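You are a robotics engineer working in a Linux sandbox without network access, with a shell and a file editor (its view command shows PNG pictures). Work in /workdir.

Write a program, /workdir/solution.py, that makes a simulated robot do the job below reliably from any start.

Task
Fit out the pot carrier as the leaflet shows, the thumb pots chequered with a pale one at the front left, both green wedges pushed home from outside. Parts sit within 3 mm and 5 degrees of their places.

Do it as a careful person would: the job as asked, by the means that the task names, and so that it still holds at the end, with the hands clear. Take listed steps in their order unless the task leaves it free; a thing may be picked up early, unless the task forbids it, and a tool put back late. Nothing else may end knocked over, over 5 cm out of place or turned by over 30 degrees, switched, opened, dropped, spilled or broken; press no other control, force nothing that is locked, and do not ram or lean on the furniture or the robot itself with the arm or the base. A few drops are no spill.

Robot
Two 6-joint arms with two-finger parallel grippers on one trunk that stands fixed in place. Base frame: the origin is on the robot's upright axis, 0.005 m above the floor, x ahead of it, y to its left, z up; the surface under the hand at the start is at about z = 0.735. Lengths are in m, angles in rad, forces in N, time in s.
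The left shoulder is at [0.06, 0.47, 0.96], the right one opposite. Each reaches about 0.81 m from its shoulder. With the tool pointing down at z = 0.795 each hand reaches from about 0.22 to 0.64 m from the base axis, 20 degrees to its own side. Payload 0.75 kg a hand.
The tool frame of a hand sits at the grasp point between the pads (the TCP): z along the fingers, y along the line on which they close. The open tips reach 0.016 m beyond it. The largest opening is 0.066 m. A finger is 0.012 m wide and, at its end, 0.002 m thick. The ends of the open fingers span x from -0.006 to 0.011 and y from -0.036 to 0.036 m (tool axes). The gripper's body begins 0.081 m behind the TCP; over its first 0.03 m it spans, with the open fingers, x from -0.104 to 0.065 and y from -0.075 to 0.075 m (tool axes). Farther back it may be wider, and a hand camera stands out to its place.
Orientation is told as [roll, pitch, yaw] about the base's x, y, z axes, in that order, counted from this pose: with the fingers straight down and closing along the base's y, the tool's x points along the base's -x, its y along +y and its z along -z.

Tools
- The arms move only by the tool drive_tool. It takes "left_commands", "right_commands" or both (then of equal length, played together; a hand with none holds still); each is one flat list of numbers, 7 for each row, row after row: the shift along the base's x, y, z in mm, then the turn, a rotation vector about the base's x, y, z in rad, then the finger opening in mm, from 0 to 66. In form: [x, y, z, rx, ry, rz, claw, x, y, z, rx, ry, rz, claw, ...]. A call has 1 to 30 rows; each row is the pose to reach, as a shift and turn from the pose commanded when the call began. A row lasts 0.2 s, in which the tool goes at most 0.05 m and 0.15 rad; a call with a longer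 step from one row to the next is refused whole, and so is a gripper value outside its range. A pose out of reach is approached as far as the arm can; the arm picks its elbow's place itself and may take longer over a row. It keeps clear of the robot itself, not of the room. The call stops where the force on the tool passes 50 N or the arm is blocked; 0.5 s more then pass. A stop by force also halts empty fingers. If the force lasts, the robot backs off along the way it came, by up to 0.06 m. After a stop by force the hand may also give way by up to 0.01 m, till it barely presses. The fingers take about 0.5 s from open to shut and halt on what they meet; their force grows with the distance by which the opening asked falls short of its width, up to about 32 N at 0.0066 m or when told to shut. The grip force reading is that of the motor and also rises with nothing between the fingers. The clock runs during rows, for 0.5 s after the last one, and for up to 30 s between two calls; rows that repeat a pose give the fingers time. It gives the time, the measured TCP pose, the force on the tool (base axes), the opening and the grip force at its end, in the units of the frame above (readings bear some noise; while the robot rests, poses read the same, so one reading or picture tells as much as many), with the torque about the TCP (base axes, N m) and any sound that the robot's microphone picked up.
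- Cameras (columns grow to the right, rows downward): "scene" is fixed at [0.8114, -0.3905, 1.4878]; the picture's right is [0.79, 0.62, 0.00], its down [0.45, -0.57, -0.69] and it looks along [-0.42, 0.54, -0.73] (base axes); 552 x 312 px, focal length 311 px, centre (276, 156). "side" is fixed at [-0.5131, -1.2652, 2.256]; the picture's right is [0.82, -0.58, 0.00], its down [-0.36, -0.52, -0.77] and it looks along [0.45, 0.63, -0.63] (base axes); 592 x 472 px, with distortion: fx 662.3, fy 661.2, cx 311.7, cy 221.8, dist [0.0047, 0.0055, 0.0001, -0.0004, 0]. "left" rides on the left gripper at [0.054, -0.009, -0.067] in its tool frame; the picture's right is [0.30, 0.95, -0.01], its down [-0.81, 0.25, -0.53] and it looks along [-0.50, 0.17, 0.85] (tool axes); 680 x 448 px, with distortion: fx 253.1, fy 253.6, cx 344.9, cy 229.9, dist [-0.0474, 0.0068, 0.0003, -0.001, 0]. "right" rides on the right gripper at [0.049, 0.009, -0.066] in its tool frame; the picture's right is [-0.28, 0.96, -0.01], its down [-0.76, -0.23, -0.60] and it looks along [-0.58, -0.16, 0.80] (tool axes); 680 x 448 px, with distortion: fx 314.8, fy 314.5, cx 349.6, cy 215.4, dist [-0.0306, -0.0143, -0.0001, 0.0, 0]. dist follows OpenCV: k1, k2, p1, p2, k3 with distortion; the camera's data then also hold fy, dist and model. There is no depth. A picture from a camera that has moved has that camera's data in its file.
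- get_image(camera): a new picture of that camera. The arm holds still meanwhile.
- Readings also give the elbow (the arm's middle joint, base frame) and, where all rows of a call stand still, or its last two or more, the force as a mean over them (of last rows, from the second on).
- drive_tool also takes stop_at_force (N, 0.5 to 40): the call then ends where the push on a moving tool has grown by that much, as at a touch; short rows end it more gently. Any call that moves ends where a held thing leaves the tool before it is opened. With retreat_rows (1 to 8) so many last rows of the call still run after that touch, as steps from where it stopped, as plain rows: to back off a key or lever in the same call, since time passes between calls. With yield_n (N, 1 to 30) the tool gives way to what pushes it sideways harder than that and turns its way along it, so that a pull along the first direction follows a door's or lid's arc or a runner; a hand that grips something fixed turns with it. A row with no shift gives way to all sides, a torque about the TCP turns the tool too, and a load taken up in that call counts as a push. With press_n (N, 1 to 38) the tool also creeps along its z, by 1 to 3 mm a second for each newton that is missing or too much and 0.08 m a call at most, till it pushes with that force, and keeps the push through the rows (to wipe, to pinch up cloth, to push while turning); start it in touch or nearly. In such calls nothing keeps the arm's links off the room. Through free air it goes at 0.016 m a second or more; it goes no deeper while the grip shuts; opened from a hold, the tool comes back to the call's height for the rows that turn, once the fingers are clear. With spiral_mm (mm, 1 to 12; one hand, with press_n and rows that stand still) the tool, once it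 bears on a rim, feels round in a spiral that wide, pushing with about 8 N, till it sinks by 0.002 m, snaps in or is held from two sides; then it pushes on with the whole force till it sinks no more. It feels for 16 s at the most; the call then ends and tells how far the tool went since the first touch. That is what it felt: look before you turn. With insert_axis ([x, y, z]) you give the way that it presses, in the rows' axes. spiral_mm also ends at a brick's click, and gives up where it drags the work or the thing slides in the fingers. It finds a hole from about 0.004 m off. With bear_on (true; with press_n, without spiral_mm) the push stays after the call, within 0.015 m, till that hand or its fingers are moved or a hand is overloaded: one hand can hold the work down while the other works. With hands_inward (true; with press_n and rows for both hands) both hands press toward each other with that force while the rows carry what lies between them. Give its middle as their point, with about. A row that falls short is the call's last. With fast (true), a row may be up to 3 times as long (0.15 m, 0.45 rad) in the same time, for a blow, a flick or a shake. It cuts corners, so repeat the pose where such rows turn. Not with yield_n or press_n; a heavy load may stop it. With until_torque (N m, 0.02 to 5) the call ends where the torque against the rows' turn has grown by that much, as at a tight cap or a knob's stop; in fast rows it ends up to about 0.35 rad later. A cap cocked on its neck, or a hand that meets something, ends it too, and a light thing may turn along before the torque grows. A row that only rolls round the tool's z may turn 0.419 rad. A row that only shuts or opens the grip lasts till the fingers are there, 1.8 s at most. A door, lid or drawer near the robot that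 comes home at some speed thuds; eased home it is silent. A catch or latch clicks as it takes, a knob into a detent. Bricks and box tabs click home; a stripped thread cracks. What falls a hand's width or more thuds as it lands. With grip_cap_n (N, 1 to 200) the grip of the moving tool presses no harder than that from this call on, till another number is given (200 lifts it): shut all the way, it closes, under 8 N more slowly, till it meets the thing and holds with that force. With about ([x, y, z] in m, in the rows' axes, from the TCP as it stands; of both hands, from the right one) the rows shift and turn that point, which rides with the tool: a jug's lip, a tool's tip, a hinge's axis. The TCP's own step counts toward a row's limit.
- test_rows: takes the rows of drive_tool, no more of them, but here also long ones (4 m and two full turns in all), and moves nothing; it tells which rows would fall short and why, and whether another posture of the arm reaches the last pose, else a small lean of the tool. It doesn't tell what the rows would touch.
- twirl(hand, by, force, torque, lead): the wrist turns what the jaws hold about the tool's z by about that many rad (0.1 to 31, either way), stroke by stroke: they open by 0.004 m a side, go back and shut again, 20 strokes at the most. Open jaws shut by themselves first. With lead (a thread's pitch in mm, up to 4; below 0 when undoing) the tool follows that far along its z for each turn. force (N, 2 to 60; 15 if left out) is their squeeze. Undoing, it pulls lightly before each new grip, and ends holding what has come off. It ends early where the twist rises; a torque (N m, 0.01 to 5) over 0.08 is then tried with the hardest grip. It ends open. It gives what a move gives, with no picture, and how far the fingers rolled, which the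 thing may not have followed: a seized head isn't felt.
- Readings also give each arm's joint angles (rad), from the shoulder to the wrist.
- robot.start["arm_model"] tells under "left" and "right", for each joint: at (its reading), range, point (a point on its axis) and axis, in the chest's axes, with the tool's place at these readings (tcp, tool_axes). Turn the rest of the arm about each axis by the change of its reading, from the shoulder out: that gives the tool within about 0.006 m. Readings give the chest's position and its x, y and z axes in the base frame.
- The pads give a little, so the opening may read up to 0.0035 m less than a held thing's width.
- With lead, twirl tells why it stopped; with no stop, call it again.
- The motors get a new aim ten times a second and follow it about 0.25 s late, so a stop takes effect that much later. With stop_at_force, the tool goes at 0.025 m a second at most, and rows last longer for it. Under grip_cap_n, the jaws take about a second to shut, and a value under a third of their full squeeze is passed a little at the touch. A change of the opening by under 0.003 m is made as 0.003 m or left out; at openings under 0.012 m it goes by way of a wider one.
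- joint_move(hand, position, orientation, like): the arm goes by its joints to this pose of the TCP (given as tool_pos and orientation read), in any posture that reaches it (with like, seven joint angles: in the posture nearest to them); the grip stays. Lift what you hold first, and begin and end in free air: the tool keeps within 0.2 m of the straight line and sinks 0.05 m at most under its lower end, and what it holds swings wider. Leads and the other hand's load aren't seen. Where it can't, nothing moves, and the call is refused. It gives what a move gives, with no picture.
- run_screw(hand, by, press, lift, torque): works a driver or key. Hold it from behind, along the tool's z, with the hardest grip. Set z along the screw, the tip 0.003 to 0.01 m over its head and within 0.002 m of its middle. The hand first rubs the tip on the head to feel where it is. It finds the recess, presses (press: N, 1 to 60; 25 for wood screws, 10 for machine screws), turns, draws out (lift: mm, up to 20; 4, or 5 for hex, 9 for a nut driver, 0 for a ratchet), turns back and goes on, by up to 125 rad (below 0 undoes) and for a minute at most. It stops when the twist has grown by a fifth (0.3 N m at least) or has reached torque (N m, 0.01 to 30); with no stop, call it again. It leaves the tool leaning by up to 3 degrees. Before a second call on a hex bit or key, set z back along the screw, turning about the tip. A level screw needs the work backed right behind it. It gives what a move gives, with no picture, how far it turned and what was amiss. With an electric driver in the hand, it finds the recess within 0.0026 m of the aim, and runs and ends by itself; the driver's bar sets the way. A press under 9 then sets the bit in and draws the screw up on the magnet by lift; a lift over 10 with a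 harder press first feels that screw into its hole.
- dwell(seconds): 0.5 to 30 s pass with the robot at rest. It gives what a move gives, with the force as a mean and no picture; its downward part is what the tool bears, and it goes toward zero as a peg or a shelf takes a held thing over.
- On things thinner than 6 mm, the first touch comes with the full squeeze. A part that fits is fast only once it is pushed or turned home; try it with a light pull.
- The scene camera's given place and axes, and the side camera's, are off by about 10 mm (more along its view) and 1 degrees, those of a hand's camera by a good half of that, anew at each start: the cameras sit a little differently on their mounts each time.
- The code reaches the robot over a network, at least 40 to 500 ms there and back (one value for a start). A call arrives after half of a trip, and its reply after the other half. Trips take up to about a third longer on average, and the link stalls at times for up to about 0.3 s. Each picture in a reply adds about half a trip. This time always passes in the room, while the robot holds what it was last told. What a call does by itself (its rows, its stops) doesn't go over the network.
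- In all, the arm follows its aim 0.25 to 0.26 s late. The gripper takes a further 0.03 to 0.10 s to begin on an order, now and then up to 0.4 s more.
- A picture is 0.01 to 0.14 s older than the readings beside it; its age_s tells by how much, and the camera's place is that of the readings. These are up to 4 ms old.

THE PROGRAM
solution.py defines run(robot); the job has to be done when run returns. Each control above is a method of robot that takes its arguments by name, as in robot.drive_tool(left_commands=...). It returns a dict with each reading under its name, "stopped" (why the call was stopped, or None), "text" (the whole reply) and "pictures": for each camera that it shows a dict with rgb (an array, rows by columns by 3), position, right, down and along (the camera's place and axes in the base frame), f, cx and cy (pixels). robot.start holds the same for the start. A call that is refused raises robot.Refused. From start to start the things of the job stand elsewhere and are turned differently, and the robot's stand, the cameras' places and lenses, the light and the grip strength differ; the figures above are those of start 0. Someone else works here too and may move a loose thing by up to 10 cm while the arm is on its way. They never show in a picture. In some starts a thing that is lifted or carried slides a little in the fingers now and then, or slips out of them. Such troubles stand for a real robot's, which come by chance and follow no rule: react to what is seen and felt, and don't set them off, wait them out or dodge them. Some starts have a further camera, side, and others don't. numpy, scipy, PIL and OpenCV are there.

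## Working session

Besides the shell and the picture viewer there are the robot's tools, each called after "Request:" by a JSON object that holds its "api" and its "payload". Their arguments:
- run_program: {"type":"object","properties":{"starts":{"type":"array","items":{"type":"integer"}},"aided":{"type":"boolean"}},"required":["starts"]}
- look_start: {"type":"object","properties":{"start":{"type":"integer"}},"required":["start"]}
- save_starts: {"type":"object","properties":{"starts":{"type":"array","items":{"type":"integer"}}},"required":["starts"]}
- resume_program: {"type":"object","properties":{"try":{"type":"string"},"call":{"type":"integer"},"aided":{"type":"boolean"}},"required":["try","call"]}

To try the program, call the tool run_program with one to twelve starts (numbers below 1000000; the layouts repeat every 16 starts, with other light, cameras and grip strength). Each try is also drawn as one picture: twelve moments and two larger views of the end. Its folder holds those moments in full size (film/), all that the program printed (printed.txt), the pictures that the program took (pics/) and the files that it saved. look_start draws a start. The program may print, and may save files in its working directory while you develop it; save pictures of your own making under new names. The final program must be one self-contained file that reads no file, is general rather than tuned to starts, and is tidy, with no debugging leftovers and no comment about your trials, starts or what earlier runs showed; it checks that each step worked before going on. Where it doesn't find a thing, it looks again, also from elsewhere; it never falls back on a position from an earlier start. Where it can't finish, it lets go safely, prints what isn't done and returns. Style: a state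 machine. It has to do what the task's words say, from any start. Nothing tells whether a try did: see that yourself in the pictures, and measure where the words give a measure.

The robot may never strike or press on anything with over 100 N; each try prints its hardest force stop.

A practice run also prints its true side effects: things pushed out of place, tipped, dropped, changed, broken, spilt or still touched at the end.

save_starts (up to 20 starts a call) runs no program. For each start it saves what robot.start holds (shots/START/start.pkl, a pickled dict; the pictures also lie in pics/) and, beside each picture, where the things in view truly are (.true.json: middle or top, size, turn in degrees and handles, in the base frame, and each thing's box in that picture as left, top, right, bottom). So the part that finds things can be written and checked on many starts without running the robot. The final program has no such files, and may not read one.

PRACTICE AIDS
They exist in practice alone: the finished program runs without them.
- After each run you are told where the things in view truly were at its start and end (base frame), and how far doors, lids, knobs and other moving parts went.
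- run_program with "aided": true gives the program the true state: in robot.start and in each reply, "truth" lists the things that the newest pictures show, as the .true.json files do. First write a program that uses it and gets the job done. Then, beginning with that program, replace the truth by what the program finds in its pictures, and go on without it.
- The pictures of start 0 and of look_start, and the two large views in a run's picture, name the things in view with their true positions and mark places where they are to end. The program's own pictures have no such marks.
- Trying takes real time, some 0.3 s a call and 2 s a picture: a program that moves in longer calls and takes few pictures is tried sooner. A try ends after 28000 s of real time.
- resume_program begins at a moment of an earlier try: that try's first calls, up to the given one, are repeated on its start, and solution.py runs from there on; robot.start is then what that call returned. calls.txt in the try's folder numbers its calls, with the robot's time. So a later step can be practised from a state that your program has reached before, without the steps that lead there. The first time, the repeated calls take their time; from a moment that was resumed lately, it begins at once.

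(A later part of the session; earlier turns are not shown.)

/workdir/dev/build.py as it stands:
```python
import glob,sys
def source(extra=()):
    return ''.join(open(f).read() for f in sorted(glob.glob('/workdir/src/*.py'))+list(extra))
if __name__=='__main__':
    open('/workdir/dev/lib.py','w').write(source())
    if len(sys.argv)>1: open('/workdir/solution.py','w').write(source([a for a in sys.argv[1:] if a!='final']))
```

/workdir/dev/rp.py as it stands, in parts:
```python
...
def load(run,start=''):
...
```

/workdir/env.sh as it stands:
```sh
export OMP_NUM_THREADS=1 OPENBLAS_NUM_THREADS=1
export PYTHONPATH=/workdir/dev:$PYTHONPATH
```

```bash
cd /workdir && cat src/d_world.py src/e_space.py
```

```text
# ---------------------------------------------------------------- what is known of the scene

def doubt(shift, turn):
    """Covariance of a pose from standard deviations in mm and degrees."""
    return np.diag(np.r_[np.ones(3) * shift * MM, np.ones(3) * turn * DEG] ** 2)


def in_own_axes(spread, place):
    """A covariance that is given along the outer axes, told in a pose's own."""
    turn = adjoint(pose(rot=place[:3, :3].T))
    return turn @ spread @ turn.T


class Body:
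    """A thing whose pose is kept relative to what it rests on or is held by."""

    def __init__(self, kind, parent, local, slots):
        self.kind, self.parent, self.local, self.slots = kind, parent, local, slots
        self.sightings = self.misses = 0
        self.seen, self.fits = None, []
        self.shades, self.keyhole_vote, self.failed_holds = [], 0.0, []

    @property
    def solid(self):
        return SOLIDS[self.kind]

    @property
    def place(self):
        return self.local if self.parent is None else self.parent.place @ self.local

    def motion(self, size):
        """How the body moves in the base frame with each number of the filter's state."""
        out = np.zeros((6, size)) if self.parent is None else self.parent.motion(size)
        out[:, self.slots] += adjoint(self.place)
        return out

    def correct(self, change):
        self.local = nudged(self.local, change[self.slots])


def told_camera(data):
    u, _, vt = np.linalg.svd(np.array([data["right"], data["down"], data["along"]]).T)
    return pose(data["position"], u @ vt)


class Hand:
    """Where a hand truly is: its readings, put right by the errors found so far."""

    ERRORS = np.r_[0.015, 0.015, 0.015, 0.04, 0.04, 0.04, np.full(7, 0.008),
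                   np.full(3, 0.001), 0.003, 0.003]
    DRIFT = doubt(0.7, 0.12)
    NOISE = doubt(0.2, 0.06)

    def __init__(self, start, name, scene):
        self.name, self.chain = name, Chain(start, name)
        self.gap = start[name + "_finger_gap"]
        self.read = read_pose(start, name)
        self.q = self.chain.joints(self.read)
        self.told_mount = inv(self.read) @ told_camera(start["pictures"][name])
        self.lens = Lens(start["pictures"][name])
        self.errors, self.drift, self.noise = np.zeros(len(self.ERRORS)), np.zeros(6), np.zeros(6)
        self.error_slots = scene.grow(np.diag(self.ERRORS ** 2))
        self.drift_slots, self.noise_slots = scene.grow(self.DRIFT), scene.grow(self.NOISE)
        self.camera = Body("camera", self, self.told_mount, scene.grow(doubt((3.5, 3.5, 6), 0.45)))
        self.table_hue, self.calibrations = None, 0
        self.place = self.true_pose(self.read)

    def _joint_errors(self, q):
        """What each error adds to each joint: an offset, and sag under the links' weight."""
        axes, _, tool = self.chain.links(q)
        upper, fore = np.sin(q[1] + UPPER_BEND), np.sin(q[1] + q[2])
        hand = axes @ np.array([-tool[1, 2], tool[0, 2], 0])
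        sag = np.zeros((6, 7))
        sag[1, :3], sag[2, 3:5] = (upper, fore, hand[1]), (fore, hand[2])
        sag[3, 5], sag[4, 6] = hand[3], hand[4]
        return np.c_[np.eye(6), sag]

    def true_pose(self, read):
        q, foot = self.chain.joints(read), pose(self.chain.shoulder)
        bent = self.chain.tool(q + self._joint_errors(q) @ self.errors[:13])
        tool = bent @ inv(self.chain.tool(q)) @ read
        return nudged(nudged(foot, np.r_[self.errors[13:], 0]) @ inv(foot) @ tool,
                      self.drift + self.noise)

    def reading_for(self, place):
        """What the arm reads when the tool truly is at this pose."""
        read = place
        for _ in range(4):
            read = read @ inv(self.true_pose(read)) @ place
        return read

    def motion(self, size):
        axes, points, _ = self.chain.links(self.q)
        screws = np.c_[np.cross(points, axes), axes].T
        out = np.zeros((6, size))
        out[:, self.error_slots] = np.c_[screws @ self._joint_errors(self.q),
                                         adjoint(pose(self.chain.shoulder))[:, :5]]
        out[:, self.drift_slots] = out[:, self.noise_slots] = adjoint(self.place)
        return out

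    def correct(self, change):
        self.errors = self.errors + change[self.error_slots]
        self.drift = self.drift + change[self.drift_slots]
        self.noise = self.noise + change[self.noise_slots]
        self.camera.correct(change)
        self.place = self.true_pose(self.read)

    def shapes(self):
        return self.chain.shapes(self.place, self.gap)


def with_scale(spread, scale_doubt):
    out = np.pad(spread, (0, 1))
    out[6, 6] = scale_doubt ** 2
    return out


MODEL_DOUBT = with_scale(doubt(0.1, 0.04), 0.001)
SETTLING = with_scale(doubt(0.4, 0.3), 0.005)
EDGE_ON = 0.22


def mean_of(fits, value, spare):
    """The mean over the points of several fits, with some spare points that count nought."""
    return sum(value(fit) * fit.count for fit in fits) / (sum(fit.count for fit in fits) + spare)


def worth(fits):
    return mean_of(fits, lambda fit: fit.share + fit.snug, 10)


class Scene:
    """A Kalman filter over the parts' poses, their common scale and the arms' errors."""

    def __init__(self, start):
        self.spread = np.zeros((0, 0))
        self.scale, self.scale_slot = 0.965, self.grow(np.eye(1) * 0.03 ** 2)
        self.hands = {name: Hand(start, name, self) for name in HANDS}
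        self.table = Body("table", None, pose((0, 0, 0.74)), self.grow(doubt((0, 0, 8), 0)))
        self.own_width = self.hands["left"].chain.shoulder[1] + 0.1
        self.ground = Ground(self.own_width)
        self.trunk = Shape(TRUNK, pose(start["chest position"]))
        self.bodies = []
        self.spare_slots = []

    @property
    def table_z(self):
        return self.table.local[2, 3]

    def grow(self, spread):
        old, more = len(self.spread), len(spread)
        self.spread = np.pad(self.spread, (0, more))
        self.spread[old:, old:] = spread
        return slice(old, old + more)

    def _fade(self, slots, keep, fresh):
        self.spread[slots] *= keep
        self.spread[:, slots] *= keep
        self.spread[slots, slots] += (1 - keep ** 2) * fresh

    def of_kind(self, kind):
        return [b for b in self.bodies if b.kind == kind]

    def held_by(self, hand):
        return next((b for b in self.bodies if b.parent is hand), None)

    def other_hand(self, hand):
        return next(h for h in self.hands.values() if h is not hand)

    def shape(self, body, place=None):
        return Shape(body.solid, body.place if place is None else place, self.scale)

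    def shapes(self, but=()):
        return [self.shape(b) for b in self.bodies if b not in but]

    def add(self, kind, place, spread, parent=None):
        slots = self.spare_slots.pop() if self.spare_slots else self.grow(spread)
        self.bodies.append(Body(kind, None, place, slots))
        self.put(self.bodies[-1], parent or self.table, place, spread)
        return self.bodies[-1]

    def remove(self, body):
        if body in self.bodies:
            self.bodies.remove(body)
            self.spare_slots.append(body.slots)

    def put(self, body, parent, place, spread):
        """The body now goes with this parent, at about this pose."""
        body.parent, body.local, body.misses = parent, inv(parent.place) @ place, 0
        self._fade(body.slots, 0, spread)

    def loosen(self, body, spread):
        self.spread[body.slots, body.slots] += spread

    def turn(self, body, by):
        """Gives a body other axes, where its shape lets it be taken either way."""
        carry = adjoint(inv(by))
        body.local = body.local @ by
        self.spread[body.slots] = carry @ self.spread[body.slots]
        self.spread[:, body.slots] = self.spread[:, body.slots] @ carry.T

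    def set_reading(self, hand, read):
        way = offset(hand.read, read)
        gone = np.linalg.norm(way[:3]) / 0.4 + np.linalg.norm(way[3:]) / 1.5
        slow, quick = np.exp(-gone), np.exp(-20 * gone)
        self._fade(hand.drift_slots, slow, hand.DRIFT)
        self._fade(hand.noise_slots, quick, hand.NOISE)
        hand.drift, hand.noise = hand.drift * slow, hand.noise * quick
        hand.read, hand.q = read, hand.chain.joints(read)
        hand.place = hand.true_pose(read)

    def _rows(self, body, other):
        """How the state moves the body, in its own axes, against the other."""
        size = len(self.spread)
        rows = np.zeros((7, size))
        rows[:6] = adjoint(inv(body.place)) @ (body.motion(size) - other.motion(size))
        rows[6, self.scale_slot] = body.kind in SOLIDS
        return rows

    def doubt_between(self, body, other):
        rows = self._rows(body, other)
        return rows @ self.spread @ rows.T

    def absorb(self, body, camera, fit):
        rows = self._rows(body, camera)
        shared = self.spread @ rows.T
        gain = shared @ np.linalg.inv(np.eye(7) + fit.information @ (rows @ shared + MODEL_DOUBT))
        change = gain @ fit.pull
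        self.spread -= gain @ fit.information @ shared.T
        self.spread = (self.spread + self.spread.T) / 2
        self.scale += change[self.scale_slot][0]
        for thing in [self.table, *self.hands.values(), *self.bodies]:
            thing.correct(change)

    def take_in(self, hand, data):
        """Makes a Picture of a camera's data; these also tell where the arm reads itself."""
        self.set_reading(hand, told_camera(data) @ inv(hand.told_mount))
        picture = Picture(data, hand.table_hue)
        picture.hand, picture.read, picture.gap = hand, hand.read, hand.gap
        picture.camera, picture.other_arm = hand.camera.place, self.other_hand(hand).shapes()
        return picture

    def screens(self, picture, but=()):
        """What may hide things in a picture, in the camera's axes, each with a margin."""
        back = inv(picture.camera)
        fingers = finger_shapes(inv(picture.hand.camera.local), picture.gap)
        arm = zip(picture.other_arm, (1.5 * MM, 1.5 * MM, 4 * MM, 10 * MM))
        return ([(finger, 0.6 * MM) for finger in fingers]
                + [(Shape(s.solid, back @ s.place), margin) for s, margin in arm]
                + [(self.shape(b, back @ b.place), 0.0) for b in self.bodies if b not in but])

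    @contextlib.contextmanager
    def looking_back(self):
        """For work on earlier pictures; the hands' readings are put back afterwards."""
        readings = {hand: hand.read for hand in self.hands.values()}
        yield
        for hand, read in readings.items():
            self.set_reading(hand, read)

    @contextlib.contextmanager
    def supposing(self, body, place):
        local, body.local = body.local, inv(body.parent.place) @ place
        yield
        body.local = local

    def recall(self, picture):
        """Goes back to the posture in which a picture was taken."""
        self.set_reading(picture.hand, picture.read)
        picture.camera = picture.hand.camera.place

    def edge_fit(self, picture, kind, place, but=(), usable=None):
        """Seen edge on, the sign's faces act as mirrors, and only its top can be told."""
        if kind == "sign" and abs(unit((picture.camera - place)[:3, 3]) @ place[:3, 1]) < EDGE_ON:
            kind = "sign's top"
        return EdgeFit(picture, SOLIDS[kind], inv(picture.camera) @ place, self.scale,
                       self.screens(picture, but), usable)

    def see_fingers(self, picture):
        """Finds how the camera sits on its hand from the fingers in its picture."""
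        hand = picture.hand
        solid = finger_ends(hand.gap)
        fingers = self.add("fingers", hand.place, doubt(0.15, 0.15), hand)
        fit = EdgeFit(picture, solid, inv(hand.camera.local), 1.0,
                      usable=solid.points[:, 2] > solid.low[2] + 0.5 * MM)
        fit.solve(self.doubt_between(fingers, hand.camera))
        if fit.share > 0.45:
            self.absorb(fingers, hand.camera, fit)
        self.remove(fingers)
        picture.camera = hand.camera.place
        return fit

    def _fit(self, picture, body, step=np.zeros(7), more=0.0):
        fit = self.edge_fit(picture, body.kind, nudged(body.place, step[:6]), [body])
        return fit.solve(self.doubt_between(body, picture.hand.camera) + more)

    def _fit_as_moved(self, body, more, least):
        """A fit at another pose that all the pictures bear out clearly better, or None."""
        best, most = None, worth(body.fits) + 0.04
        for picture in (fit.picture for fit in body.fits):
            moved = self._fit(picture, body, more=more)
            if moved.share > least + 0.08 + 10 / moved.count:
                left = 4 * np.linalg.inv(moved.information + moved.stiffness)
                fits = [moved] + [self._fit(fit.picture, body, moved.step, left)
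                                  for fit in body.fits if fit.picture is not picture]
                value = (worth(fits) - 10 / sum(fit.count for fit in fits)
                         - 0.006 * moved.step @ moved.stiffness @ moved.step)
                if value > most:
                    best, most = moved, value
        return best

    def see(self, pictures, body, more=None, least=0.55):
        """Fits a known body: True if it is there, False if not, None if it can't be told.

        With more, a covariance, it is also sought as if it had been moved by about that much.
        """
        body.fits = [fit for fit in (self._fit(p, body) for p in pictures) if fit.count >= 25]
        if not body.fits:
            return None
        fits = body.fits
        if more is not None and min(fit.share for fit in fits) < 0.96:
            moved = self._fit_as_moved(body, np.pad(more, (0, 1)), least)
            if moved:
                self.loosen(body, more)
                fits[:] = [moved] + [fit for fit in fits if fit.picture is not moved.picture]
        fresh = True
        for k, picture in enumerate([fit.picture for fit in fits]):
            fits[k] = fits[k] if fresh else self._fit(picture, body)
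            if fits[k].share > least + 5 / (fits[k].count + 1):
                self.absorb(body, picture.hand.camera, fits[k])
                body.sightings, fresh = body.sightings + 1, False
                for each in pictures:
                    each.camera = each.hand.camera.place
        return bool(not fresh and mean_of(fits, lambda fit: fit.share, 0) > least)

    def study_pot(self, picture, pot):
        """Notes how pale a pot is, and whether it fits better a quarter turn round."""
        as_is, turned = (self.edge_fit(picture, "pot", pot.place @ by, [pot]).solve(SETTLING)
                         for by in (np.eye(4), QUARTER_TURN))
        if as_is.share > 0.6 and as_is.count > 60:
            within = (pot.solid.points - pot.solid.outward * 2 * MM)[as_is.chosen]
            pot.shades.append(picture.paleness(apply(pot.place, within * self.scale)))
            pot.keyhole_vote += as_is.count * (as_is.snug - turned.snug)
            if pot.keyhole_vote < 0:
                self.turn(pot, QUARTER_TURN)
                pot.keyhole_vote *= -1


# ---------------------------------------------------------------- free space and viewpoints

class Ground:
    """How high something may stand on each spot, judging by where bare table was seen."""

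    CELL, CORNER = 0.01, np.array([0.0, -0.6])
    LEVELS = (0.23, 0.17, 0.12, 0.08, 0.05, 0.025, 0.0)

    def __init__(self, own_width):
        self.wall = np.array([0, 1, 0, -own_width])
        self.spots = np.stack(np.mgrid[:100, :150], -1) * self.CELL + self.CORNER
        own_room = (self.spots[..., 0] < 0.27) & (np.abs(self.spots[..., 1]) < own_width)
        self.height = np.where(own_room, 0.06, 0.26)
        self.seen_past = np.zeros(own_room.shape, bool)

    def take_in(self, picture, table_z):
        bare = cv2.erode(picture.table, np.ones((3, 3)))
        for level in self.LEVELS:
            points = np.dstack([self.spots, np.full(self.height.shape, table_z + level)])
            pixels = picture.pixels(points)
            near = np.linalg.norm(points - picture.camera[:3, 3], axis=2) < 0.7
            free = near & picture.inside(pixels) & (picture.sample(bare, pixels) > 0.7)
            self.height[free] = np.minimum(self.height[free], level)
            self.seen_past |= free & (level < 0.1)

    def cells(self, points):
        cells = np.round((points[..., :2] - self.CORNER) / self.CELL).astype(int)
        cells = np.clip(cells, 0, np.array(self.height.shape) - 1)
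        return cells[..., 0], cells[..., 1]

    def table_top(self):
        """The cells within the outline of all the bare table that was seen."""
        bare = cv2.morphologyEx(np.uint8(self.height == 0), cv2.MORPH_OPEN, np.ones((3, 3)))
        return cv2.fillConvexPoly(bare, cv2.convexHull(cv2.findNonZero(bare)), 1) > 0

    def in_the_open(self, spots, margin):
        """Whether each spot is on the table, with bare table showing close by."""
        near = ndimage.distance_transform_edt(~self.seen_past) * self.CELL <= margin
        return (near & ndimage.binary_dilation(self.table_top()))[self.cells(spots)]

    def find_wall(self):
        """Takes the table's left edge for the foot of a wall."""
        top = self.table_top()
        ends = [row[inside][-1] for row, inside in zip(self.spots, top) if inside.sum() > 30]
        ends = np.float32([end for end in ends if 0.4 < end[0] < 0.8])
        dx, dy, x, y = cv2.fitLine(ends, cv2.DIST_L1, 0, 0.001, 0.001).ravel()
        normal = np.array([-dy, dx, 0]) * np.sign(dx)
        if normal[1] > 0.97:
            self.wall = np.r_[normal, -normal @ (x, y, 0) - self.CELL / 2]

    def under(self, shape):
        cells = np.int32(np.c_[self.cells(shape.corners())][:, ::-1])
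        mask = np.zeros(self.height.shape, np.uint8)
        return cv2.fillConvexPoly(mask, cv2.convexHull(cells), 1) > 0

    def room(self, shapes):
        """How far each cell is from these shapes and from anything else that isn't bare table."""
        free = self.table_top() & (self.height == 0)
        for shape in shapes:
            free &= ~self.under(shape)
        return ndimage.distance_transform_edt(free) * self.CELL

    def account_for(self, shape, level):
        """Where a known thing stands, nothing unseen is higher than this level."""
        under = ndimage.binary_dilation(self.under(shape), iterations=2)
        self.height[under] = np.minimum(self.height[under], level)
        self.seen_past |= under

    def risk(self, shape, table_z):
        """The share of a shape that lies where something unseen may stand."""
        points = shape.outline()
        return np.mean(points[:, 2] - table_z < self.height[self.cells(points)])


def room_for(scene, shapes, others, most):
    """How far these shapes stay from the others, the table, the wall and the robot's trunk."""
    corners, wall = np.concatenate([shape.corners() for shape in shapes]), scene.ground.wall
    most = min(most, corners[:, 2].min() - scene.table_z, -(corners @ wall[:3]).max() - wall[3])
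    return clearance(shapes, others + [scene.trunk], most)


def cheapest(options, further_cost):
    """The best of (cost, option) pairs, where the rest of the cost is slow to work out."""
    best, least = None, np.inf
    for cost, option in sorted(options, key=lambda pair: pair[0]):
        if cost >= least:
            break
        cost += further_cost(option)
        if cost < least:
            best, least = option, cost
    return least, best


SIGHT_LINE = 20 * DEG


def viewpoint(scene, arm, points, distance, slant, but=(), keep_off=(), unlike=(), floor=0.0,
              facing=None):
    """A tool pose from which the hand's camera sees the points, from a new side if it can."""
    hand, middle, mount = arm.hand, points.mean(0), arm.hand.camera.local
    bearing = np.arctan2(*(middle - hand.chain.shoulder)[1::-1])
    options = []
    for turn, tip, roll, far in itertools.product(np.arange(-100, 101, 20), np.arange(0, 71, 14),
                                                  (-25, 0, 25), (1, 1.3, 1.7)):
        rot = (rot_z(bearing + turn * DEG) @ rot_x(roll * DEG)
               @ rot_y(SIGHT_LINE - tip * DEG) @ DOWN)
        sight = rot @ rot_y(-SIGHT_LINE)[:, 2]
        tool = pose(middle - sight * distance * far - rot @ mount[:3, 3], rot)
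        cost = hand.chain.strain(tool)
        if cost < np.inf and tool[2, 3] > scene.table_z + floor:
            cost += ((np.arccos(-sight[2]) / DEG - slant) / 25) ** 2 + abs(roll) / 80
            cost += 4 * (far - 1) + 0.2 * np.linalg.norm(hand.chain.joints(tool) - hand.q)
            cost += sum(2.5 * np.exp(-(np.linalg.norm(sight - unit(middle - eye)) / 0.45) ** 2)
                        for eye in unlike)
            if facing is not None:
                cost += (max(0, 0.6 - abs(sight @ facing)) / 0.2) ** 2
            options.append((cost, tool))
    things, screens = scene.shapes([scene.held_by(hand)]), scene.shapes(but)
    other = scene.other_hand(hand).shapes() + list(keep_off)

    def further_cost(tool):
        shapes, camera = arm.shapes(tool), tool @ mount
        if room_for(scene, shapes, things, 0.03) < 0.03 or clearance(shapes, other, 0.045) < 0.045:
            return np.inf
        hidden = ~hand.lens.inside(hand.lens.project(apply(inv(camera), points)), 12)
        for shape in shapes[:2] + shapes[4:] + screens + (list(keep_off) or other)[:4]:
            hidden |= shape.hides(camera[:3, 3], points)
        return 10 * hidden.mean() + 30 * scene.ground.risk(shapes[2], scene.table_z)

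    return cheapest(options, further_cost)[1]
```

```bash
cd /workdir && cat dev/hooks.py dev/skip.py dev/rec.py dev/rp.py dev/t_one.py dev/ed.py dev/ov.py; ls runs/019_start51 | head -20; ls runs/019_start51/pics | wc -l
```

```text
# ---- dev hooks (logging only)
import pickle as _pk2, time as _tm2
_LOG = open('trace.txt', 'w'); _SN = open('snaps.pkl', 'wb'); _F = []
def _say(*a): print(REC.n, *a, file=_LOG, flush=True)
def _wrap(cls, name, before=None, after=None):
    f = getattr(cls, name)
    def g(self, *a, **k):
        if before: before(self, *a, **k)
        r = f(self, *a, **k)
        if after: after(self, r, *a, **k)
        return r
    setattr(cls, name, g)
def _err(part, seat, scale):
    m = pose(part.solid.middle * scale); e = offset(seat.nearest(part.place, scale) @ m, part.place @ m)
    return '[%.1f %.1f %.1f | %.1f %.1f %.1f]' % (*e[:3] / MM, *e[3:] / DEG)
def _after_look(self, p, hand, *focus, wide=False, second=None):
    sc = self.scene; F = _F[0]
    fit = [b for b in sc.bodies if b.fits and b.fits[0].picture.n >= p.n]
    s = ' '.join('%s%s%s' % (b.kind[:2], '' if b.seen else '!', ','.join('%s%.0f/%d' % (f.picture.hand.name[0] if second else '', 100 * f.share, f.count) for f in b.fits)) for b in fit if b in focus or not b.seen or b.kind == 'stand' and not wide)
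    m = F.move
    if m and m.part in focus:
        if F.state in ('approach', 'grip'):
            e = offset(m.grip.tool(m.part.place, m.slack) @ pose(PINCH), m.hand.place @ pose(PINCH)); s += ' tool[%.1f %.1f %.1f | %.1f %.1f %.1f]' % (*e[:3] / MM, *e[3:] / DEG)
        elif m.seat: s += ' ' + _err(m.part, m.seat, sc.scale)
        if m.part.parent is m.hand:
            e = offset(pose(PINCH), m.part.local @ m.grip.local @ pose(PINCH)); s += ' in[%.1f %.1f %.1f | %.1f %.1f %.1f] gap %.1f' % (*e[:3] / MM, *e[3:] / DEG, m.hand.gap / MM)
        if F.carrier in focus: s += ' car %.1f %.1f %.1f' % (*F.carrier.place[:2, 3] / MM, yaw_of(F.carrier.place) / DEG)
    _say('  look', hand.name[0], s)
    for n, h in ((p.n, hand), (p.n + 1, second))[:2 if second else 1]: _pk2.dump(dict(n=n, scale=sc.scale, camera=h.camera.place, hands={h.name: (h.place, h.gap) for h in sc.hands.values()}, table_z=sc.table_z, bodies=[(b.kind, b.place, b in fit and b.seen) for b in sc.bodies]), _SN); _SN.flush()
_wrap(Arm, 'snap', after=lambda s, p: setattr(p, 'n', REC.n))
_wrap(Eyes, 'look', after=_after_look)
_wrap(Fitter, '__init__', after=lambda s, *a: _F.append(s))
def _state(name):
    def before(s):
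        s.state = name; m = s.move
        _say(name.upper().replace('APPROACH', 'PICK'), *([s.seat and s.seat.name, '->', m.seat.name, m.hand.name, 'at', m.part.place[:3, 3].round(3), 'x %.0f tilt %.0f slack %.0f open %.0f' % (m.grip.point[0] / MM, np.arccos(np.clip(-m.grip.local[2, 2], -1, 1)) / DEG, m.slack / DEG, m.opening / MM)] if name == 'approach' else []), 'cpu %.0f' % _tm2.process_time())
        if name in ('choose', 'finish', 'recover'):
            try: _pk2.dump(_plain(s), open('scene%04d.pkl' % REC.n, 'wb'))
            except Exception as e: _say('dump failed', e)
    return before
def _plain(s):
    sc = s.scene; g = sc.ground
    return dict(scale=sc.scale, table=sc.table.local, ground=dict(height=g.height.astype(np.float16), seen_past=g.seen_past, wall=g.wall),
                hands={n: dict(errors=h.errors, read=h.read, gap=h.gap, mount=h.camera.local, hue=h.table_hue) for n, h in sc.hands.items()},
                bodies=[(b.kind, b.place, getattr(b.parent, 'kind', None) or b.parent.name, b.shades, next((t.name for t in s.seats if t.part is b), None)) for b in sc.bodies], done=[t.name for t in s.done])
for _s in State:
    if hasattr(Fitter, _s.value): _wrap(Fitter, _s.value, before=_state(_s.value))
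_wrap(Fitter, 'after_trouble', before=lambda s, st, t: _say('TROUBLE', t))
_wrap(Scene, '_fit_as_moved', after=lambda s, r, b, *a: r and _say('   moved', b.kind[:2], (r.step[:3] / MM).round(1), (r.step[3:6] / DEG).round(1)))
_wrap(Eyes, 'go_see', after=lambda s, r, h, *a, **k: r or _say('NOTE no viewpoint', h.name))
_wrap(Fitter, 'replan_put', before=lambda s, **k: setattr(s, '_was', s.move.seat), after=lambda s, r, **k: s._was is s.move.seat or _say('NOTE aside'))
_wrap(Fitter, 'look_closer', before=lambda s, h, t, *a: _say('NOTE closer', t.name, _err(t.part, t, s.scene.scale)))

# ---- dev: skip seats that fail, to learn about the later steps
_choose = Fitter.choose
def _choose2(s):
    s.troubles = 0
    while True:
        seat = next((t for t in s.seats if t not in s.done), None)
        if seat is None: return _choose(s)
        seat.visits = getattr(seat, 'visits', 0) + 1
        r = _choose(s) if seat.visits < 9 and seat.tries < 6 else State.FINISH
        if r is not State.FINISH: return r
        _say('NOTE skip', seat.name); print('skip', seat.name); s.seats.remove(seat); s.searches = 0
        if seat.kind == 'handle': return State.FINISH
        COUNTS[seat.kind] = len(s.scene.of_kind(seat.kind))
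Fitter.choose = _choose2


# ---- dev recorder
import pickle as _pk, time as _tm, traceback as _tb
np.set_printoptions(suppress=True, linewidth=200)
class _Rec:
    def __init__(s, robot):
        s.r = robot; s.start = robot.start; s.Refused = robot.Refused; s.f = open('log.pkl', 'wb'); s.n = 0; s.wall = 0
        s.put('start', {}, robot.start)
    def put(s, name, kw, r):
        e = {k: v for k, v in r.items() if k != 'pictures'}
        e['pictures'] = {c: {k: v for k, v in p.items() if k != 'rgb'} for c, p in r.get('pictures', {}).items()}
        e.update(call=name, kw=kw, n=s.n); _pk.dump(e, s.f); s.f.flush()
    def __getattr__(s, name):
        def f(**kw):
            t = _tm.time(); s.n += 1; r = getattr(s.r, name)(**kw); s.wall += _tm.time() - t; s.put(name, kw, r); return r
        return f
_run = run
def run(robot):
    global REC
    REC = _Rec(robot); t = _tm.time()
    try: _run(REC)
    except Exception: print(_tb.format_exc()[-1500:])
    print('calls', REC.n, 'wall %.0f robot %.0f cpu %.0f' % (_tm.time() - t, REC.wall, _tm.process_time()))
import pickle,glob,cv2,os
def load(run,start=''):
    d=glob.glob(f'/workdir/runs/{int(run):03d}_start{start if start!="" else "*"}')[0];f=open(d+'/log.pkl','rb');L=[]
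    while True:
        try: L.append(pickle.load(f))
        except Exception: break
    fs=sorted(glob.glob(d+'/pics/*.png'),key=lambda f:int(os.path.basename(f).split('_')[0]))
    L[0]['files']={c:f'{d}/pics/000_{c}.png' for c in L[0]['pictures']};fs=[f for f in fs if not os.path.basename(f).startswith('000_')]
    for e,f in zip([e for e in L if e['call']=='get_image'],fs): e['files']={e['kw']['camera']:f}
    L[0]['start']=int(d.split('start')[-1].split('_')[0]);L[0]['dir']=d
    return L
def full(e):
    return {**e,'pictures':{c:{**p,'rgb':cv2.imread(e['files'][c])[:,:,::-1].copy()} for c,p in e['pictures'].items()}}
# t_one.py run start n : plan the next move from a dumped scene
from t_plan import *
def load_scene(run,s,n):
    d=pickle.load(open(glob.glob(f'/workdir/runs/{int(run):03d}_start{s}/scene{int(n):04d}.pkl')[0],'rb'));sc=from_plain(int(s),d)
    seat=[t for t in leaflet_steps(sc.of_kind('carrier')[0]) if t.name not in d['done']][0]
    sh=[np.median(b.shades) for b in sc.of_kind('pot') if b.shades];mid=(max(sh)+min(sh))/2
    return sc,seat,[b for b in sc.of_kind(seat.kind) if b.seat in(None,seat.name) and (seat.pale is None or (np.median(b.shades)>mid)==seat.pale)]
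if __name__=='__main__':
  sc,seat,parts=load_scene(*sys.argv[1:4])
  for k in range(3):
    t=time.time();c,m=plan_move(sc,parts,seat);print(seat.name,round(c,1),'%.1fs'%(time.time()-t))
    if not m: break
    T=m.seat.places(sc.scale)[m.twin];print(' ',m.part.kind,m.hand.name,m.seat.name,m.towed,(m.grip.point/MM).round(),m.grip.local[:3,2].round(2),(offset(m.part.place,T)*1000).round())
    if m.seat is seat: break
    m.part.local=inv(m.part.parent.place)@T
def sub(f,a,b,n=1):
    import glob
    f=glob.glob('/workdir/src/'+f+'*.py')[0] if '/' not in f else f
    s=open(f).read();assert a in s,(f,a);open(f,'w').write(s.replace(a,b,n))
def cut(f,a,b,new):
    import glob
    f=glob.glob('/workdir/src/'+f+'*.py')[0] if '/' not in f else f
    s=open(f).read();i=s.index(a);j=s.index(b,i+1) if b else len(s);open(f,'w').write(s[:i]+new+s[j:])
# ov.py run start n[p][,n...] [zoom] [cols] [kind]: pictures with the believed edges; with kind, cropped round the nearest such body
from tr import *
import rp
def snaps(L):
    f=open(L[0]['dir']+'/snaps.pkl','rb');S={}
    while True:
        try: s=pickle.load(f);S[s['n']]=s
        except Exception: return S
if __name__=='__main__':
  L=rp.load(sys.argv[1],sys.argv[2]);S=snaps(L);ims=[];z=float(sys.argv[4]) if len(sys.argv)>4 else 1
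  for a in sys.argv[3].split(','):
    n=min(S,key=lambda k:abs(k-int(a.rstrip('p'))));e=[e for e in L if e['n']==n][0];c=e['kw']['camera'];p=Picture(rp.full(e)['pictures'][c]);s=S[n];F=[]
    sh=[Shape(SOLIDS[k],inv(s['camera'])@T,s['scale']) for k,T,_ in s['bodies']];fi=[(x,0) for T,g in s['hands'].values() for x in finger_shapes(inv(s['camera'])@T,g)]
    for (k,T,seen),me in zip(s['bodies'],sh):
        if a[-1]!='p': F.append((EdgeFit(p,SOLIDS[k],me.place,s['scale'],[(x,0) for x in sh if x is not me]+fi),(0,0,255) if k=='carrier' else (255,0,0) if seen else (255,255,0)))
    im=draw(p,F,z)
    if len(sys.argv)>6:
        me=min([x for x,b in zip(sh,s['bodies']) if b[0].startswith(sys.argv[6])],key=lambda x:min(np.linalg.norm(x.middle-(inv(s['camera'])@T)[:3,3]) for T,g in s['hands'].values()))
        u=(p.size-p.project(me.middle))*z;x,y=np.clip(u-(170,150),0,np.array(im.shape[1::-1])-(340,300)).astype(int);im=im[y:y+300,x:x+340].copy()
    cv2.putText(im,str(n)+c[0],(3,15),0,.5,(255,255,0));ims.append(im)
  grid(ims,int(sys.argv[5]) if len(sys.argv)>5 else 2)
calls.txt
film
film.png
log.pkl
pics
printed.txt
scene0022.pkl
scene0067.pkl
scene0137.pkl
scene0161.pkl
scene0214.pkl
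scene0256.pkl
scene0303.pkl
scene0317.pkl
scene0325.pkl
scene0346.pkl
scene0368.pkl
scene0392.pkl
scene0414.pkl
scene0437.pkl
390
```

```bash
cd /workdir && cat dev/t_sup.py dev/replay.py dev/t_plan.py dev/tr.py; sed -n '/^31[0-9]/,/^34[0-9]/p' runs/019_start51/trace.txt | cut -c1-170 | head -30
```

```text
# t_sup.py run:start ... : supports of accepted parts and best rejected vacant candidate
from replay import *
import lib
f0=lib.find_parts;s0=lib.support
for a in sys.argv[1:]:
    o=[];S=[]
    def sup(sc,P,k,pl,but=()):
        r=s0(sc,P,k,pl,but);S.append((r,pl));return r
    def fp(sc,P,k,n,*r):
        S.clear();F=f0(sc,P,k,n,*r)
        d=lambda pl,b:np.linalg.norm((pl-b.place)[:3,3])
        t=[max(s for s,pl in S if d(pl,b)<.012) if any(d(pl,b)<.012 for s,pl in S) else 0 for b in F];fa=[s for s,pl in S if lib.is_vacant(sc,k,pl)]
        o.append('%s%s %.0f/%.0f'%(k[:2],'' if len(F)==n else '!%d'%len(F),100*min(t,default=0),100*max(fa,default=0)));return F
    lib.find_parts=fp;lib.support=sup;t=time.time()
    survey(*a.split(':'));print(a,' '.join(o),'%.0fs'%(time.time()-t),flush=True)
# replay the survey of a recorded try:  survey(run,start) -> (scene, eyes, pictures)
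from tr import *
import rp,resource
def survey(run,st,upto=22):
    L=rp.load(run,st);start=rp.full(L[0]);sc=Scene(start);eyes=Eyes(sc,{});P=[]
    with sc.looking_back():
        for name,hand in sc.hands.items():
            p=sc.take_in(hand,start['pictures'][name]);sc.see_fingers(p);hand.table_hue=p.table_hue;P.append(p)
    for e in L[1:upto+1]:
        if e['call']=='drive_tool':
            for n,h in sc.hands.items(): sc.set_reading(h,read_pose(e,n))
        else: c=e['kw']['camera'];P.append(sc.take_in(sc.hands[c],rp.full(e)['pictures'][c]))
    eyes.map_ground(P)
    with sc.looking_back(): find_carrier(sc,P)
    eyes.settle(P);eyes.find_missing(P)
    return sc,eyes,P,L
if __name__=='__main__':
    t=time.time();sc,eyes,P,L=survey(*sys.argv[1:3]);print(len(sc.bodies),'%.0fs'%(time.time()-t),resource.getrusage(0).ru_maxrss//1024,'MB')
from tr import *
import os
Body.failed_holds=[]
def from_plain(s,d):
    sc=Scene(pickle.load(open(f'/workdir/shots/{s%16}/start.pkl','rb')));sc.scale=d['scale'];sc.table.local=d['table'];g=sc.ground;g.height=d['ground']['height'].astype(float);g.wall=d['ground']['wall'];g.seen_past=d['ground']['seen_past']
    for k,T,par,sh,seat in d['bodies']: b=sc.add(k,T,doubt(1,1),sc.of_kind(par)[0] if sc.of_kind(par) else None);b.shades=sh;b.seat=seat
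    for n,h in d['hands'].items(): H=sc.hands[n];H.errors=h['errors'];H.gap=h['gap'];H.camera.local=h['mount'];H.table_hue=h['hue'];sc.set_reading(H,h['read'])
    return sc
def scene_for(s):
    if os.path.exists(f'/workdir/scenes/plain{s}.pkl'): return from_plain(s,pickle.load(open(f'/workdir/scenes/plain{s}.pkl','rb')))
    sc=Scene(pickle.load(open(f'/workdir/shots/{s}/start.pkl','rb')))
    if os.path.exists(f'/workdir/scenes/scene{s}.pkl'):
        H=sc.hands;sc=pickle.load(open(f'/workdir/scenes/scene{s}.pkl','rb'));sc.trunk=Shape(TRUNK,pose((0,0,.96)));sc.ground.find_wall()
        for n in H: sc.hands[n].chain=H[n].chain
        for b in sc.bodies: sc.ground.account_for(sc.shape(b),.02*(b.kind in SLATS))
        return sc
    TL,sc.scale=truth(s);sc.table.local[2,3]=[t for t in TL if t[0]=='carrier'][0][1][2,3]
    for k,T,n in TL:
        if T[2,3]<sc.table_z+.002: T[2,3]=sc.table_z
        sc.add(k,T,doubt(1,1)).shades=[float(n[0]=='p')]
    g=sc.ground;g.wall[3]=-.64;g.height[(g.spots[...,0]>.2)&(g.spots[...,1]<.64)&(g.spots[...,1]>-.3)]=0
    return sc
if __name__=='__main__':
  for s in map(int,sys.argv[1:]):
    sc=scene_for(s);C=sc.of_kind('carrier')[0];t=time.time();o='';sh=[np.median(b.shades) for b in sc.of_kind('pot')];mid=(max(sh)+min(sh))/2
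    for seat in leaflet_steps(C):
        parts=[b for b in sc.of_kind(seat.kind) if b.parent is not C and (seat.pale is None or seat.pale==(np.median(b.shades)>mid))]
        o+=' '+seat.kind[:2]+':'
        if not parts: parts=[sc.add(seat.kind,flat_pose(.26,.3,sc.table_z,0),doubt(1,1))];o+='?'
        for k in range(5):
            c,m=plan_move(sc,parts,seat)
            if m is None: o+='NONE(%d)'%len(Planner(sc,parts[0]).picks);sc.put(parts[0],C,seat.places(sc.scale)[0],doubt(1,1));break
            o+='%s%s%.0f/%.0f%s'%('' if m.part in parts else '*',m.hand.name[0].upper(),c,np.arccos(-m.grip.local[2,2])/DEG*(np.sign(m.grip.local[0,2]) if seat.kind=='wedge' else 1),'s%.0f'%abs(m.slack/DEG) if m.slack else '')
            if m.part.kind in SLATS and m.part.place[1,3]<.41: sc.ground.account_for(sc.shape(m.part),0)
            if m.seat.kind=='carrier': o+=str(((m.seat.places(sc.scale)[0]-C.place)[:2,3]*100).round())
            sc.put(C if m.seat.kind=='carrier' else m.part,m.seat.parent,m.seat.places(sc.scale)[m.twin],doubt(1,1))
            if m.seat is seat: break
            o+='>'
    print('#',s,'%.0fs'%(time.time()-t),o.replace('po:',''),flush=True)
# truth helpers + overlay drawing (import after lib)
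import json,glob,sys,pickle,time
sys.path.insert(0,'/workdir/dev')
from lib import *
np.set_printoptions(suppress=True,linewidth=220)
KIND={'pot carrier':'carrier','black sign':'sign','carrier handle':'handle','locking wedge':'wedge','pale thumb pot':'pot','dark thumb pot':'pot','long divider':'long divider','short divider':'short divider'}
def truth_list(items):
    out=[];sc=[t['size'][0]/.3352 for t in items if t['name']=='carrier handle'];sc=sc[0] if sc else .965
    for t in items:
        if t['name'] not in KIND: continue
        k=KIND[t['name']];T=flat_pose(*t['centre'],t['yaw']*DEG)@pose(-SOLIDS[k].middle*sc)
        if not any(k==o[0] and np.linalg.norm(o[1][:3,3]-T[:3,3])<.004 for o in out): out.append((k,T,t['name']))
    return out,sc
def truth(start):
    items=[]
    for f in glob.glob(f'/workdir/shots/{start%16}/pics/*.true.json'):
        j=json.load(open(f));items+=j if isinstance(j,list) else j.get('things',j.get('truth'))
    return truth_list(items)
def draw(p,fits,z=1):
    im=cv2.resize(((p.colour/255)**.75*255).astype(np.uint8),None,fx=z,fy=z,interpolation=cv2.INTER_CUBIC)
    for f,c in fits:
        ch=f._visible(f.step)
        if len(ch):
            for u in f._placed(f.step,ch)[3]: cv2.circle(im,tuple(int(round(x)) for x in (u+.5)*z-.5),0 if z<2 else 1,c,-1)
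    return im[::-1,::-1].copy()
def grid(ims,cols,out='/workdir/v/a.png'):
    h=max(i.shape[0] for i in ims);w=max(i.shape[1] for i in ims);W=np.zeros((h*((len(ims)+cols-1)//cols),w*cols,3),np.uint8)
    for k,i in enumerate(ims): W[k//cols*h:k//cols*h+i.shape[0],k%cols*w:k%cols*w+i.shape[1]]=i if i.ndim==3 else i[...,None]
    cv2.imwrite(out,W[:,:,::-1])
310 GRIP cpu 75
311   look l po90/420 tool[-11.3 -0.4 -23.1 | 0.7 -0.2 0.2]
313   look l po90/420 tool[-0.5 -0.8 -1.2 | 0.2 -0.1 0.5]
314 LIFT cpu 75
316   look l po89/420 [-151.4 206.9 32.3 | -0.3 0.5 0.0] in[0.7 0.1 0.9 | -0.5 -0.0 0.0] gap 39.8
316 CARRY cpu 76
317 TROUBLE the left arm was stopped on its way
317 RECOVER cpu 76
317 TROUBLE the pot is not in the fingers
317 RECOVER cpu 76
317 CHOOSE cpu 76
317 SEARCH cpu 76
319   look l 
321   look l 
323   look l 
325   look l 
325 CHOOSE cpu 78
325 SEARCH cpu 78
327   look l 
329   look l 
331   look l 
333   look l 
335   look l 
337   look l 
340   look r 
```

```bash
cd /workdir && . env.sh && python3 dev/build.py && cd dev && python3 ov.py 19 51 319p,321p,323,325 0.8 2 && python3 - <<'E'
import rp
L=rp.load(19,51)
for e in L:
    if e['n'] in (316,317,319,325):
        print(e['n'],[ (t['name'],t['centre'],t.get('tilt'),t.get('yaw'),t['size']) for t in e.get('truth',[]) if t.get('tilt',0)>20], e['text'][:200] if e['n']==317 else '')
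E
```

```text
316 [] 
317 [('pale thumb pot', [0.271, 0.03, 0.762], 96, -60.0, [0.043, 0.044, 0.068])] time: 607.1
left_tool_pos: [0.3558, 0.0165, 1.0059]
left_orientation: [0.014, -0.339, -1.8]
left_wrist_force: [2.4, -4.3, 1.5]
left_ft_torque: [0.1, 0.07, -0.06]
left_finger_gap: 0.0
left_finger_force
319 [('pale thumb pot', [0.271, 0.03, 0.762], 96, -60.0, [0.043, 0.044, 0.068])] 
325 [('pale thumb pot', [0.271, 0.03, 0.762], 96, -60.0, [0.043, 0.044, 0.068])] 
```

View /workdir/v/a.png

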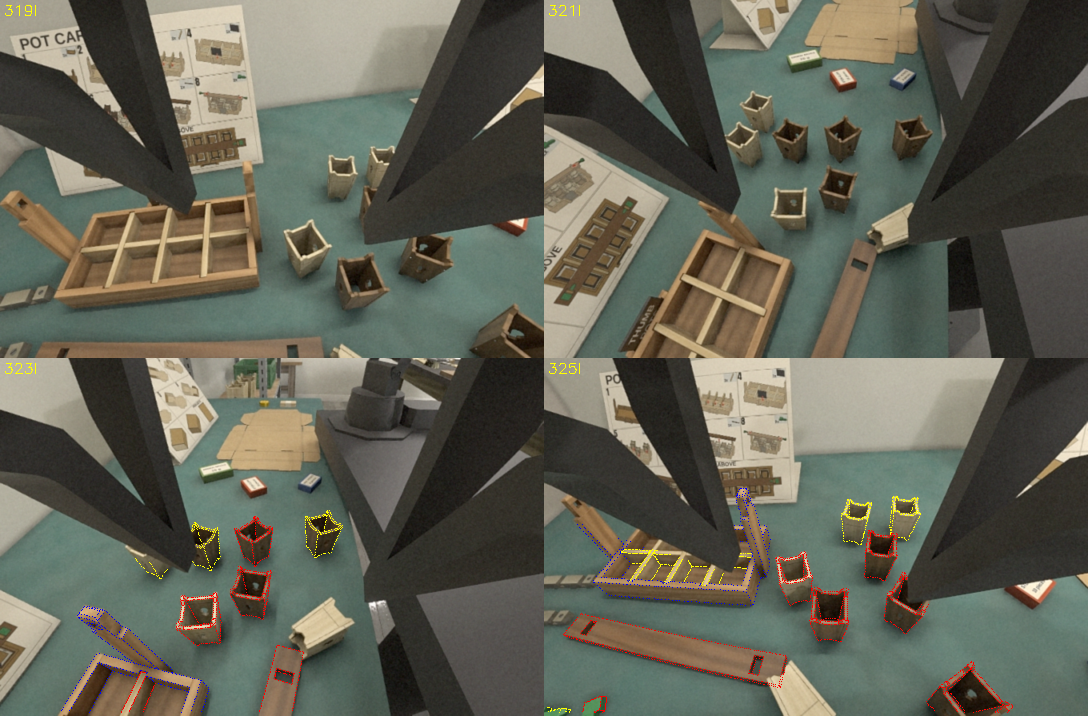

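```bash
cd /workdir && sed -n '/^class EdgeFit/,$p' src/c_vision.py
```

```text
class EdgeFit:
    """Fits one solid to one picture.

    A step has seven numbers: a shift and a turn in the solid's own axes, and a change of scale.
    """

    PIXEL_VARIANCE = 0.7 ** 2
    BEVEL = 0.3 * MM

    def __init__(self, picture, solid, seen_as, scale, screens=(), usable=None):
        self.picture, self.solid, self.seen_as, self.scale = picture, solid, seen_as, scale
        self.screens = screens
        self.usable = np.ones(len(solid.points), bool) if usable is None else usable
        self.step = np.zeros(7)
        self.share = self.snug = self.merit = 0.0
        self.chosen = self._visible(self.step)
        self.count = len(self.chosen)
        self.information, self.pull, self.stiffness = np.zeros((7, 7)), np.zeros(7), None

    def _placed(self, step, chosen):
        place, scale = nudged(self.seen_as, step[:6]), self.scale + step[6]
        points = apply(place, self.solid.points[chosen] * scale)
        pixels = self.picture.project(points)
        along = self.solid.along[chosen] @ place[:3, :3].T
        return place, scale, points, pixels, self.picture.project(points + along * MM) - pixels

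    def _visible(self, step, most=420):
        solid, chosen = self.solid, np.flatnonzero(self.usable)
        place, scale, points, pixels, along = self._placed(step, chosen)
        density = solid.rank[chosen] / (np.linalg.norm(along, axis=1) + 1e-9)
        shown = self.picture.inside(pixels) & (points[:, 2] > 0.02) & (density < 0.45)
        if shown.sum() > 3 * most:
            shown &= density < np.sort(density[shown])[3 * most]
        chosen, points, density = chosen[shown], points[shown], density[shown]
        lifted = solid.points[chosen] + solid.outward[chosen] * 0.1 * MM
        free = solid.hit(inv(place)[:3, 3] / scale, lifted) > (9 if solid.outline_only else 1)
        for shape, grown in self.screens:
            nearer = points[free] - unit(points[free]) * (1.5 * MM + 2 * grown)
            free[free] = ~shape.hides(np.zeros(3), nearer, grown)
        return chosen[free][np.argsort(density[free])[:most]]

    def _linearised(self, step, chosen):
        """Pixels, outward normals, and how far a step moves each pixel along its normal."""
        place, scale, points, pixels, along = self._placed(step, chosen)
        normals = unit(along[:, ::-1] * (-1, 1))
        moved = self.picture.project(points[:, None] + place[:3, :3].T * 1e-5) - pixels[:, None]
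        slope = (moved * normals[:, None]).sum(2) / 1e-5
        sign = np.where((slope * self.solid.outward[chosen]).sum(1) < 0, -1, 1)[:, None]
        slope, own = slope * sign, self.solid.points[chosen]
        rows = np.c_[slope, np.cross(own * scale, slope), (slope * own).sum(1)]
        return pixels, normals * sign, rows

    def _rough_scores(self, steps, chosen, bins, blur):
        own = (self.solid.points[chosen] * (self.scale + steps[:, 6, None, None]))
        turns = self.seen_as[:3, :3] @ Rotation.from_rotvec(steps[:, 3:6]).as_matrix()
        points = own @ turns.transpose(0, 2, 1) + apply(self.seen_as, steps[:, :3])[:, None]
        pixels = self.picture.project(points.astype(np.float32))
        at = np.clip(pixels + 0.5, 0, self.picture.size - 1).astype(int)
        return self.picture.edge_maps(blur)[bins, at[..., 1], at[..., 0]].mean(1) / 255

    def _search(self, spread, rows, normals):
        """A few distinct steps within the spread at which edges line up roughly."""
        random = np.random.default_rng(0)
        chosen, bins = self.chosen[:110], bin_of(normals[:110])
        root = np.linalg.cholesky(spread)
        sizes, axes = np.linalg.svd(rows @ root / np.sqrt(len(rows)), full_matrices=False)[1:]
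        root = root @ axes.T
        blurs = [b for b in (5, 2.5, 1.2) if b < sizes[0] * 0.7] or [1.2]
        number = int(np.clip(25 * np.prod(np.maximum(1, 1.5 * sizes / blurs[0])), 150, 4000))
        tries = random.normal(size=(number, 7)) * np.where(sizes > 0.4 * blurs[0], 1.3, 0.2)
        for blur in np.repeat(blurs, 2):
            scores = (self._rough_scores(tries @ root.T, chosen, bins, blur)
                      - 0.002 * (tries ** 2).sum(1))
            tries, kept = tries[np.argsort(-scores)[:200]], []
            while len(tries) and len(kept) < 8:
                kept.append(tries[0])
                tries = tries[np.linalg.norm((tries - tries[0]) * sizes, axis=1) > 1.3 * blur]
            jolts = random.normal(size=(40, 1, 7)) * np.minimum(0.45 * blur / (sizes + 1e-9), 0.5)
            jolts[0] = 0
            tries = (np.array(kept) + jolts).reshape(-1, 7)
        return np.array(kept[:3]) @ root.T

    def _refined(self, step, stiffness, first_reach):
        chosen = self._visible(step) if step.any() else self.chosen
        if len(chosen) < 12:
            return None
        for reach, widths in ((first_reach, (first_reach / 2, first_reach / 3, 1.0)),
                              (2.5, (0.9, 0.7, 0.7))):
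            pixels, normals, rows = self._linearised(step, chosen)
            places, sure = self.picture.steps_across(pixels, normals, reach)
            blur = np.hypot(1, self.BEVEL * np.linalg.norm(rows[:, :3], axis=1, keepdims=True))
            places, rows = places / blur, rows / blur
            change, each = np.zeros(7), np.arange(len(rows))
            for width in widths:
                misses = places - (rows @ change)[:, None]
                weights = sure / (1 + (misses / width) ** 2) ** 2
                best = weights.argmax(1)
                weighted = rows.T * weights[each, best] / self.PIXEL_VARIANCE
                information = weighted @ rows
                pull = weighted @ places[each, best]
                change = np.linalg.solve(information + stiffness, pull - stiffness @ step)
            pull = pull + information @ step
            step = step + change
        misses = places - (rows @ change)[:, None]
        met = (np.minimum(1, 4 * sure) * np.clip(2 - np.abs(misses) / 0.7, 0, 1)).max(1)
        ways = np.abs(self.solid.along[chosen]).argmax(1)
        share = np.average(met, weights=(np.bincount(ways)[ways] + 8.0) ** -0.6)
        snug = (np.minimum(1, 4 * sure) * np.exp(-2 * misses ** 2)).max(1).mean()
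        merit = share - step @ stiffness @ step / (60 + 2 * len(chosen))
        return merit, share, snug, step, information, pull, len(chosen)

    def solve(self, spread):
        """Finds the best step, given the covariance of the steps that are to be expected."""
        if self.count < 12:
            return self
        spread = spread + np.eye(7) * 1e-11
        _, normals, rows = self._linearised(np.zeros(7), self.chosen)
        doubt = np.percentile(np.sqrt(((rows @ spread) * rows).sum(1)), 90)
        starts = [np.zeros(7)] + (list(self._search(spread, rows, normals)) if doubt > 1.6 else [])
        self.stiffness = np.linalg.inv(spread)
        found = [f for f in (self._refined(s, self.stiffness, 4.0) for s in starts) if f]
        if found:
            (self.merit, self.share, self.snug, self.step, self.information, self.pull,
             self.count) = max(found, key=lambda f: f[0])
        return self
```

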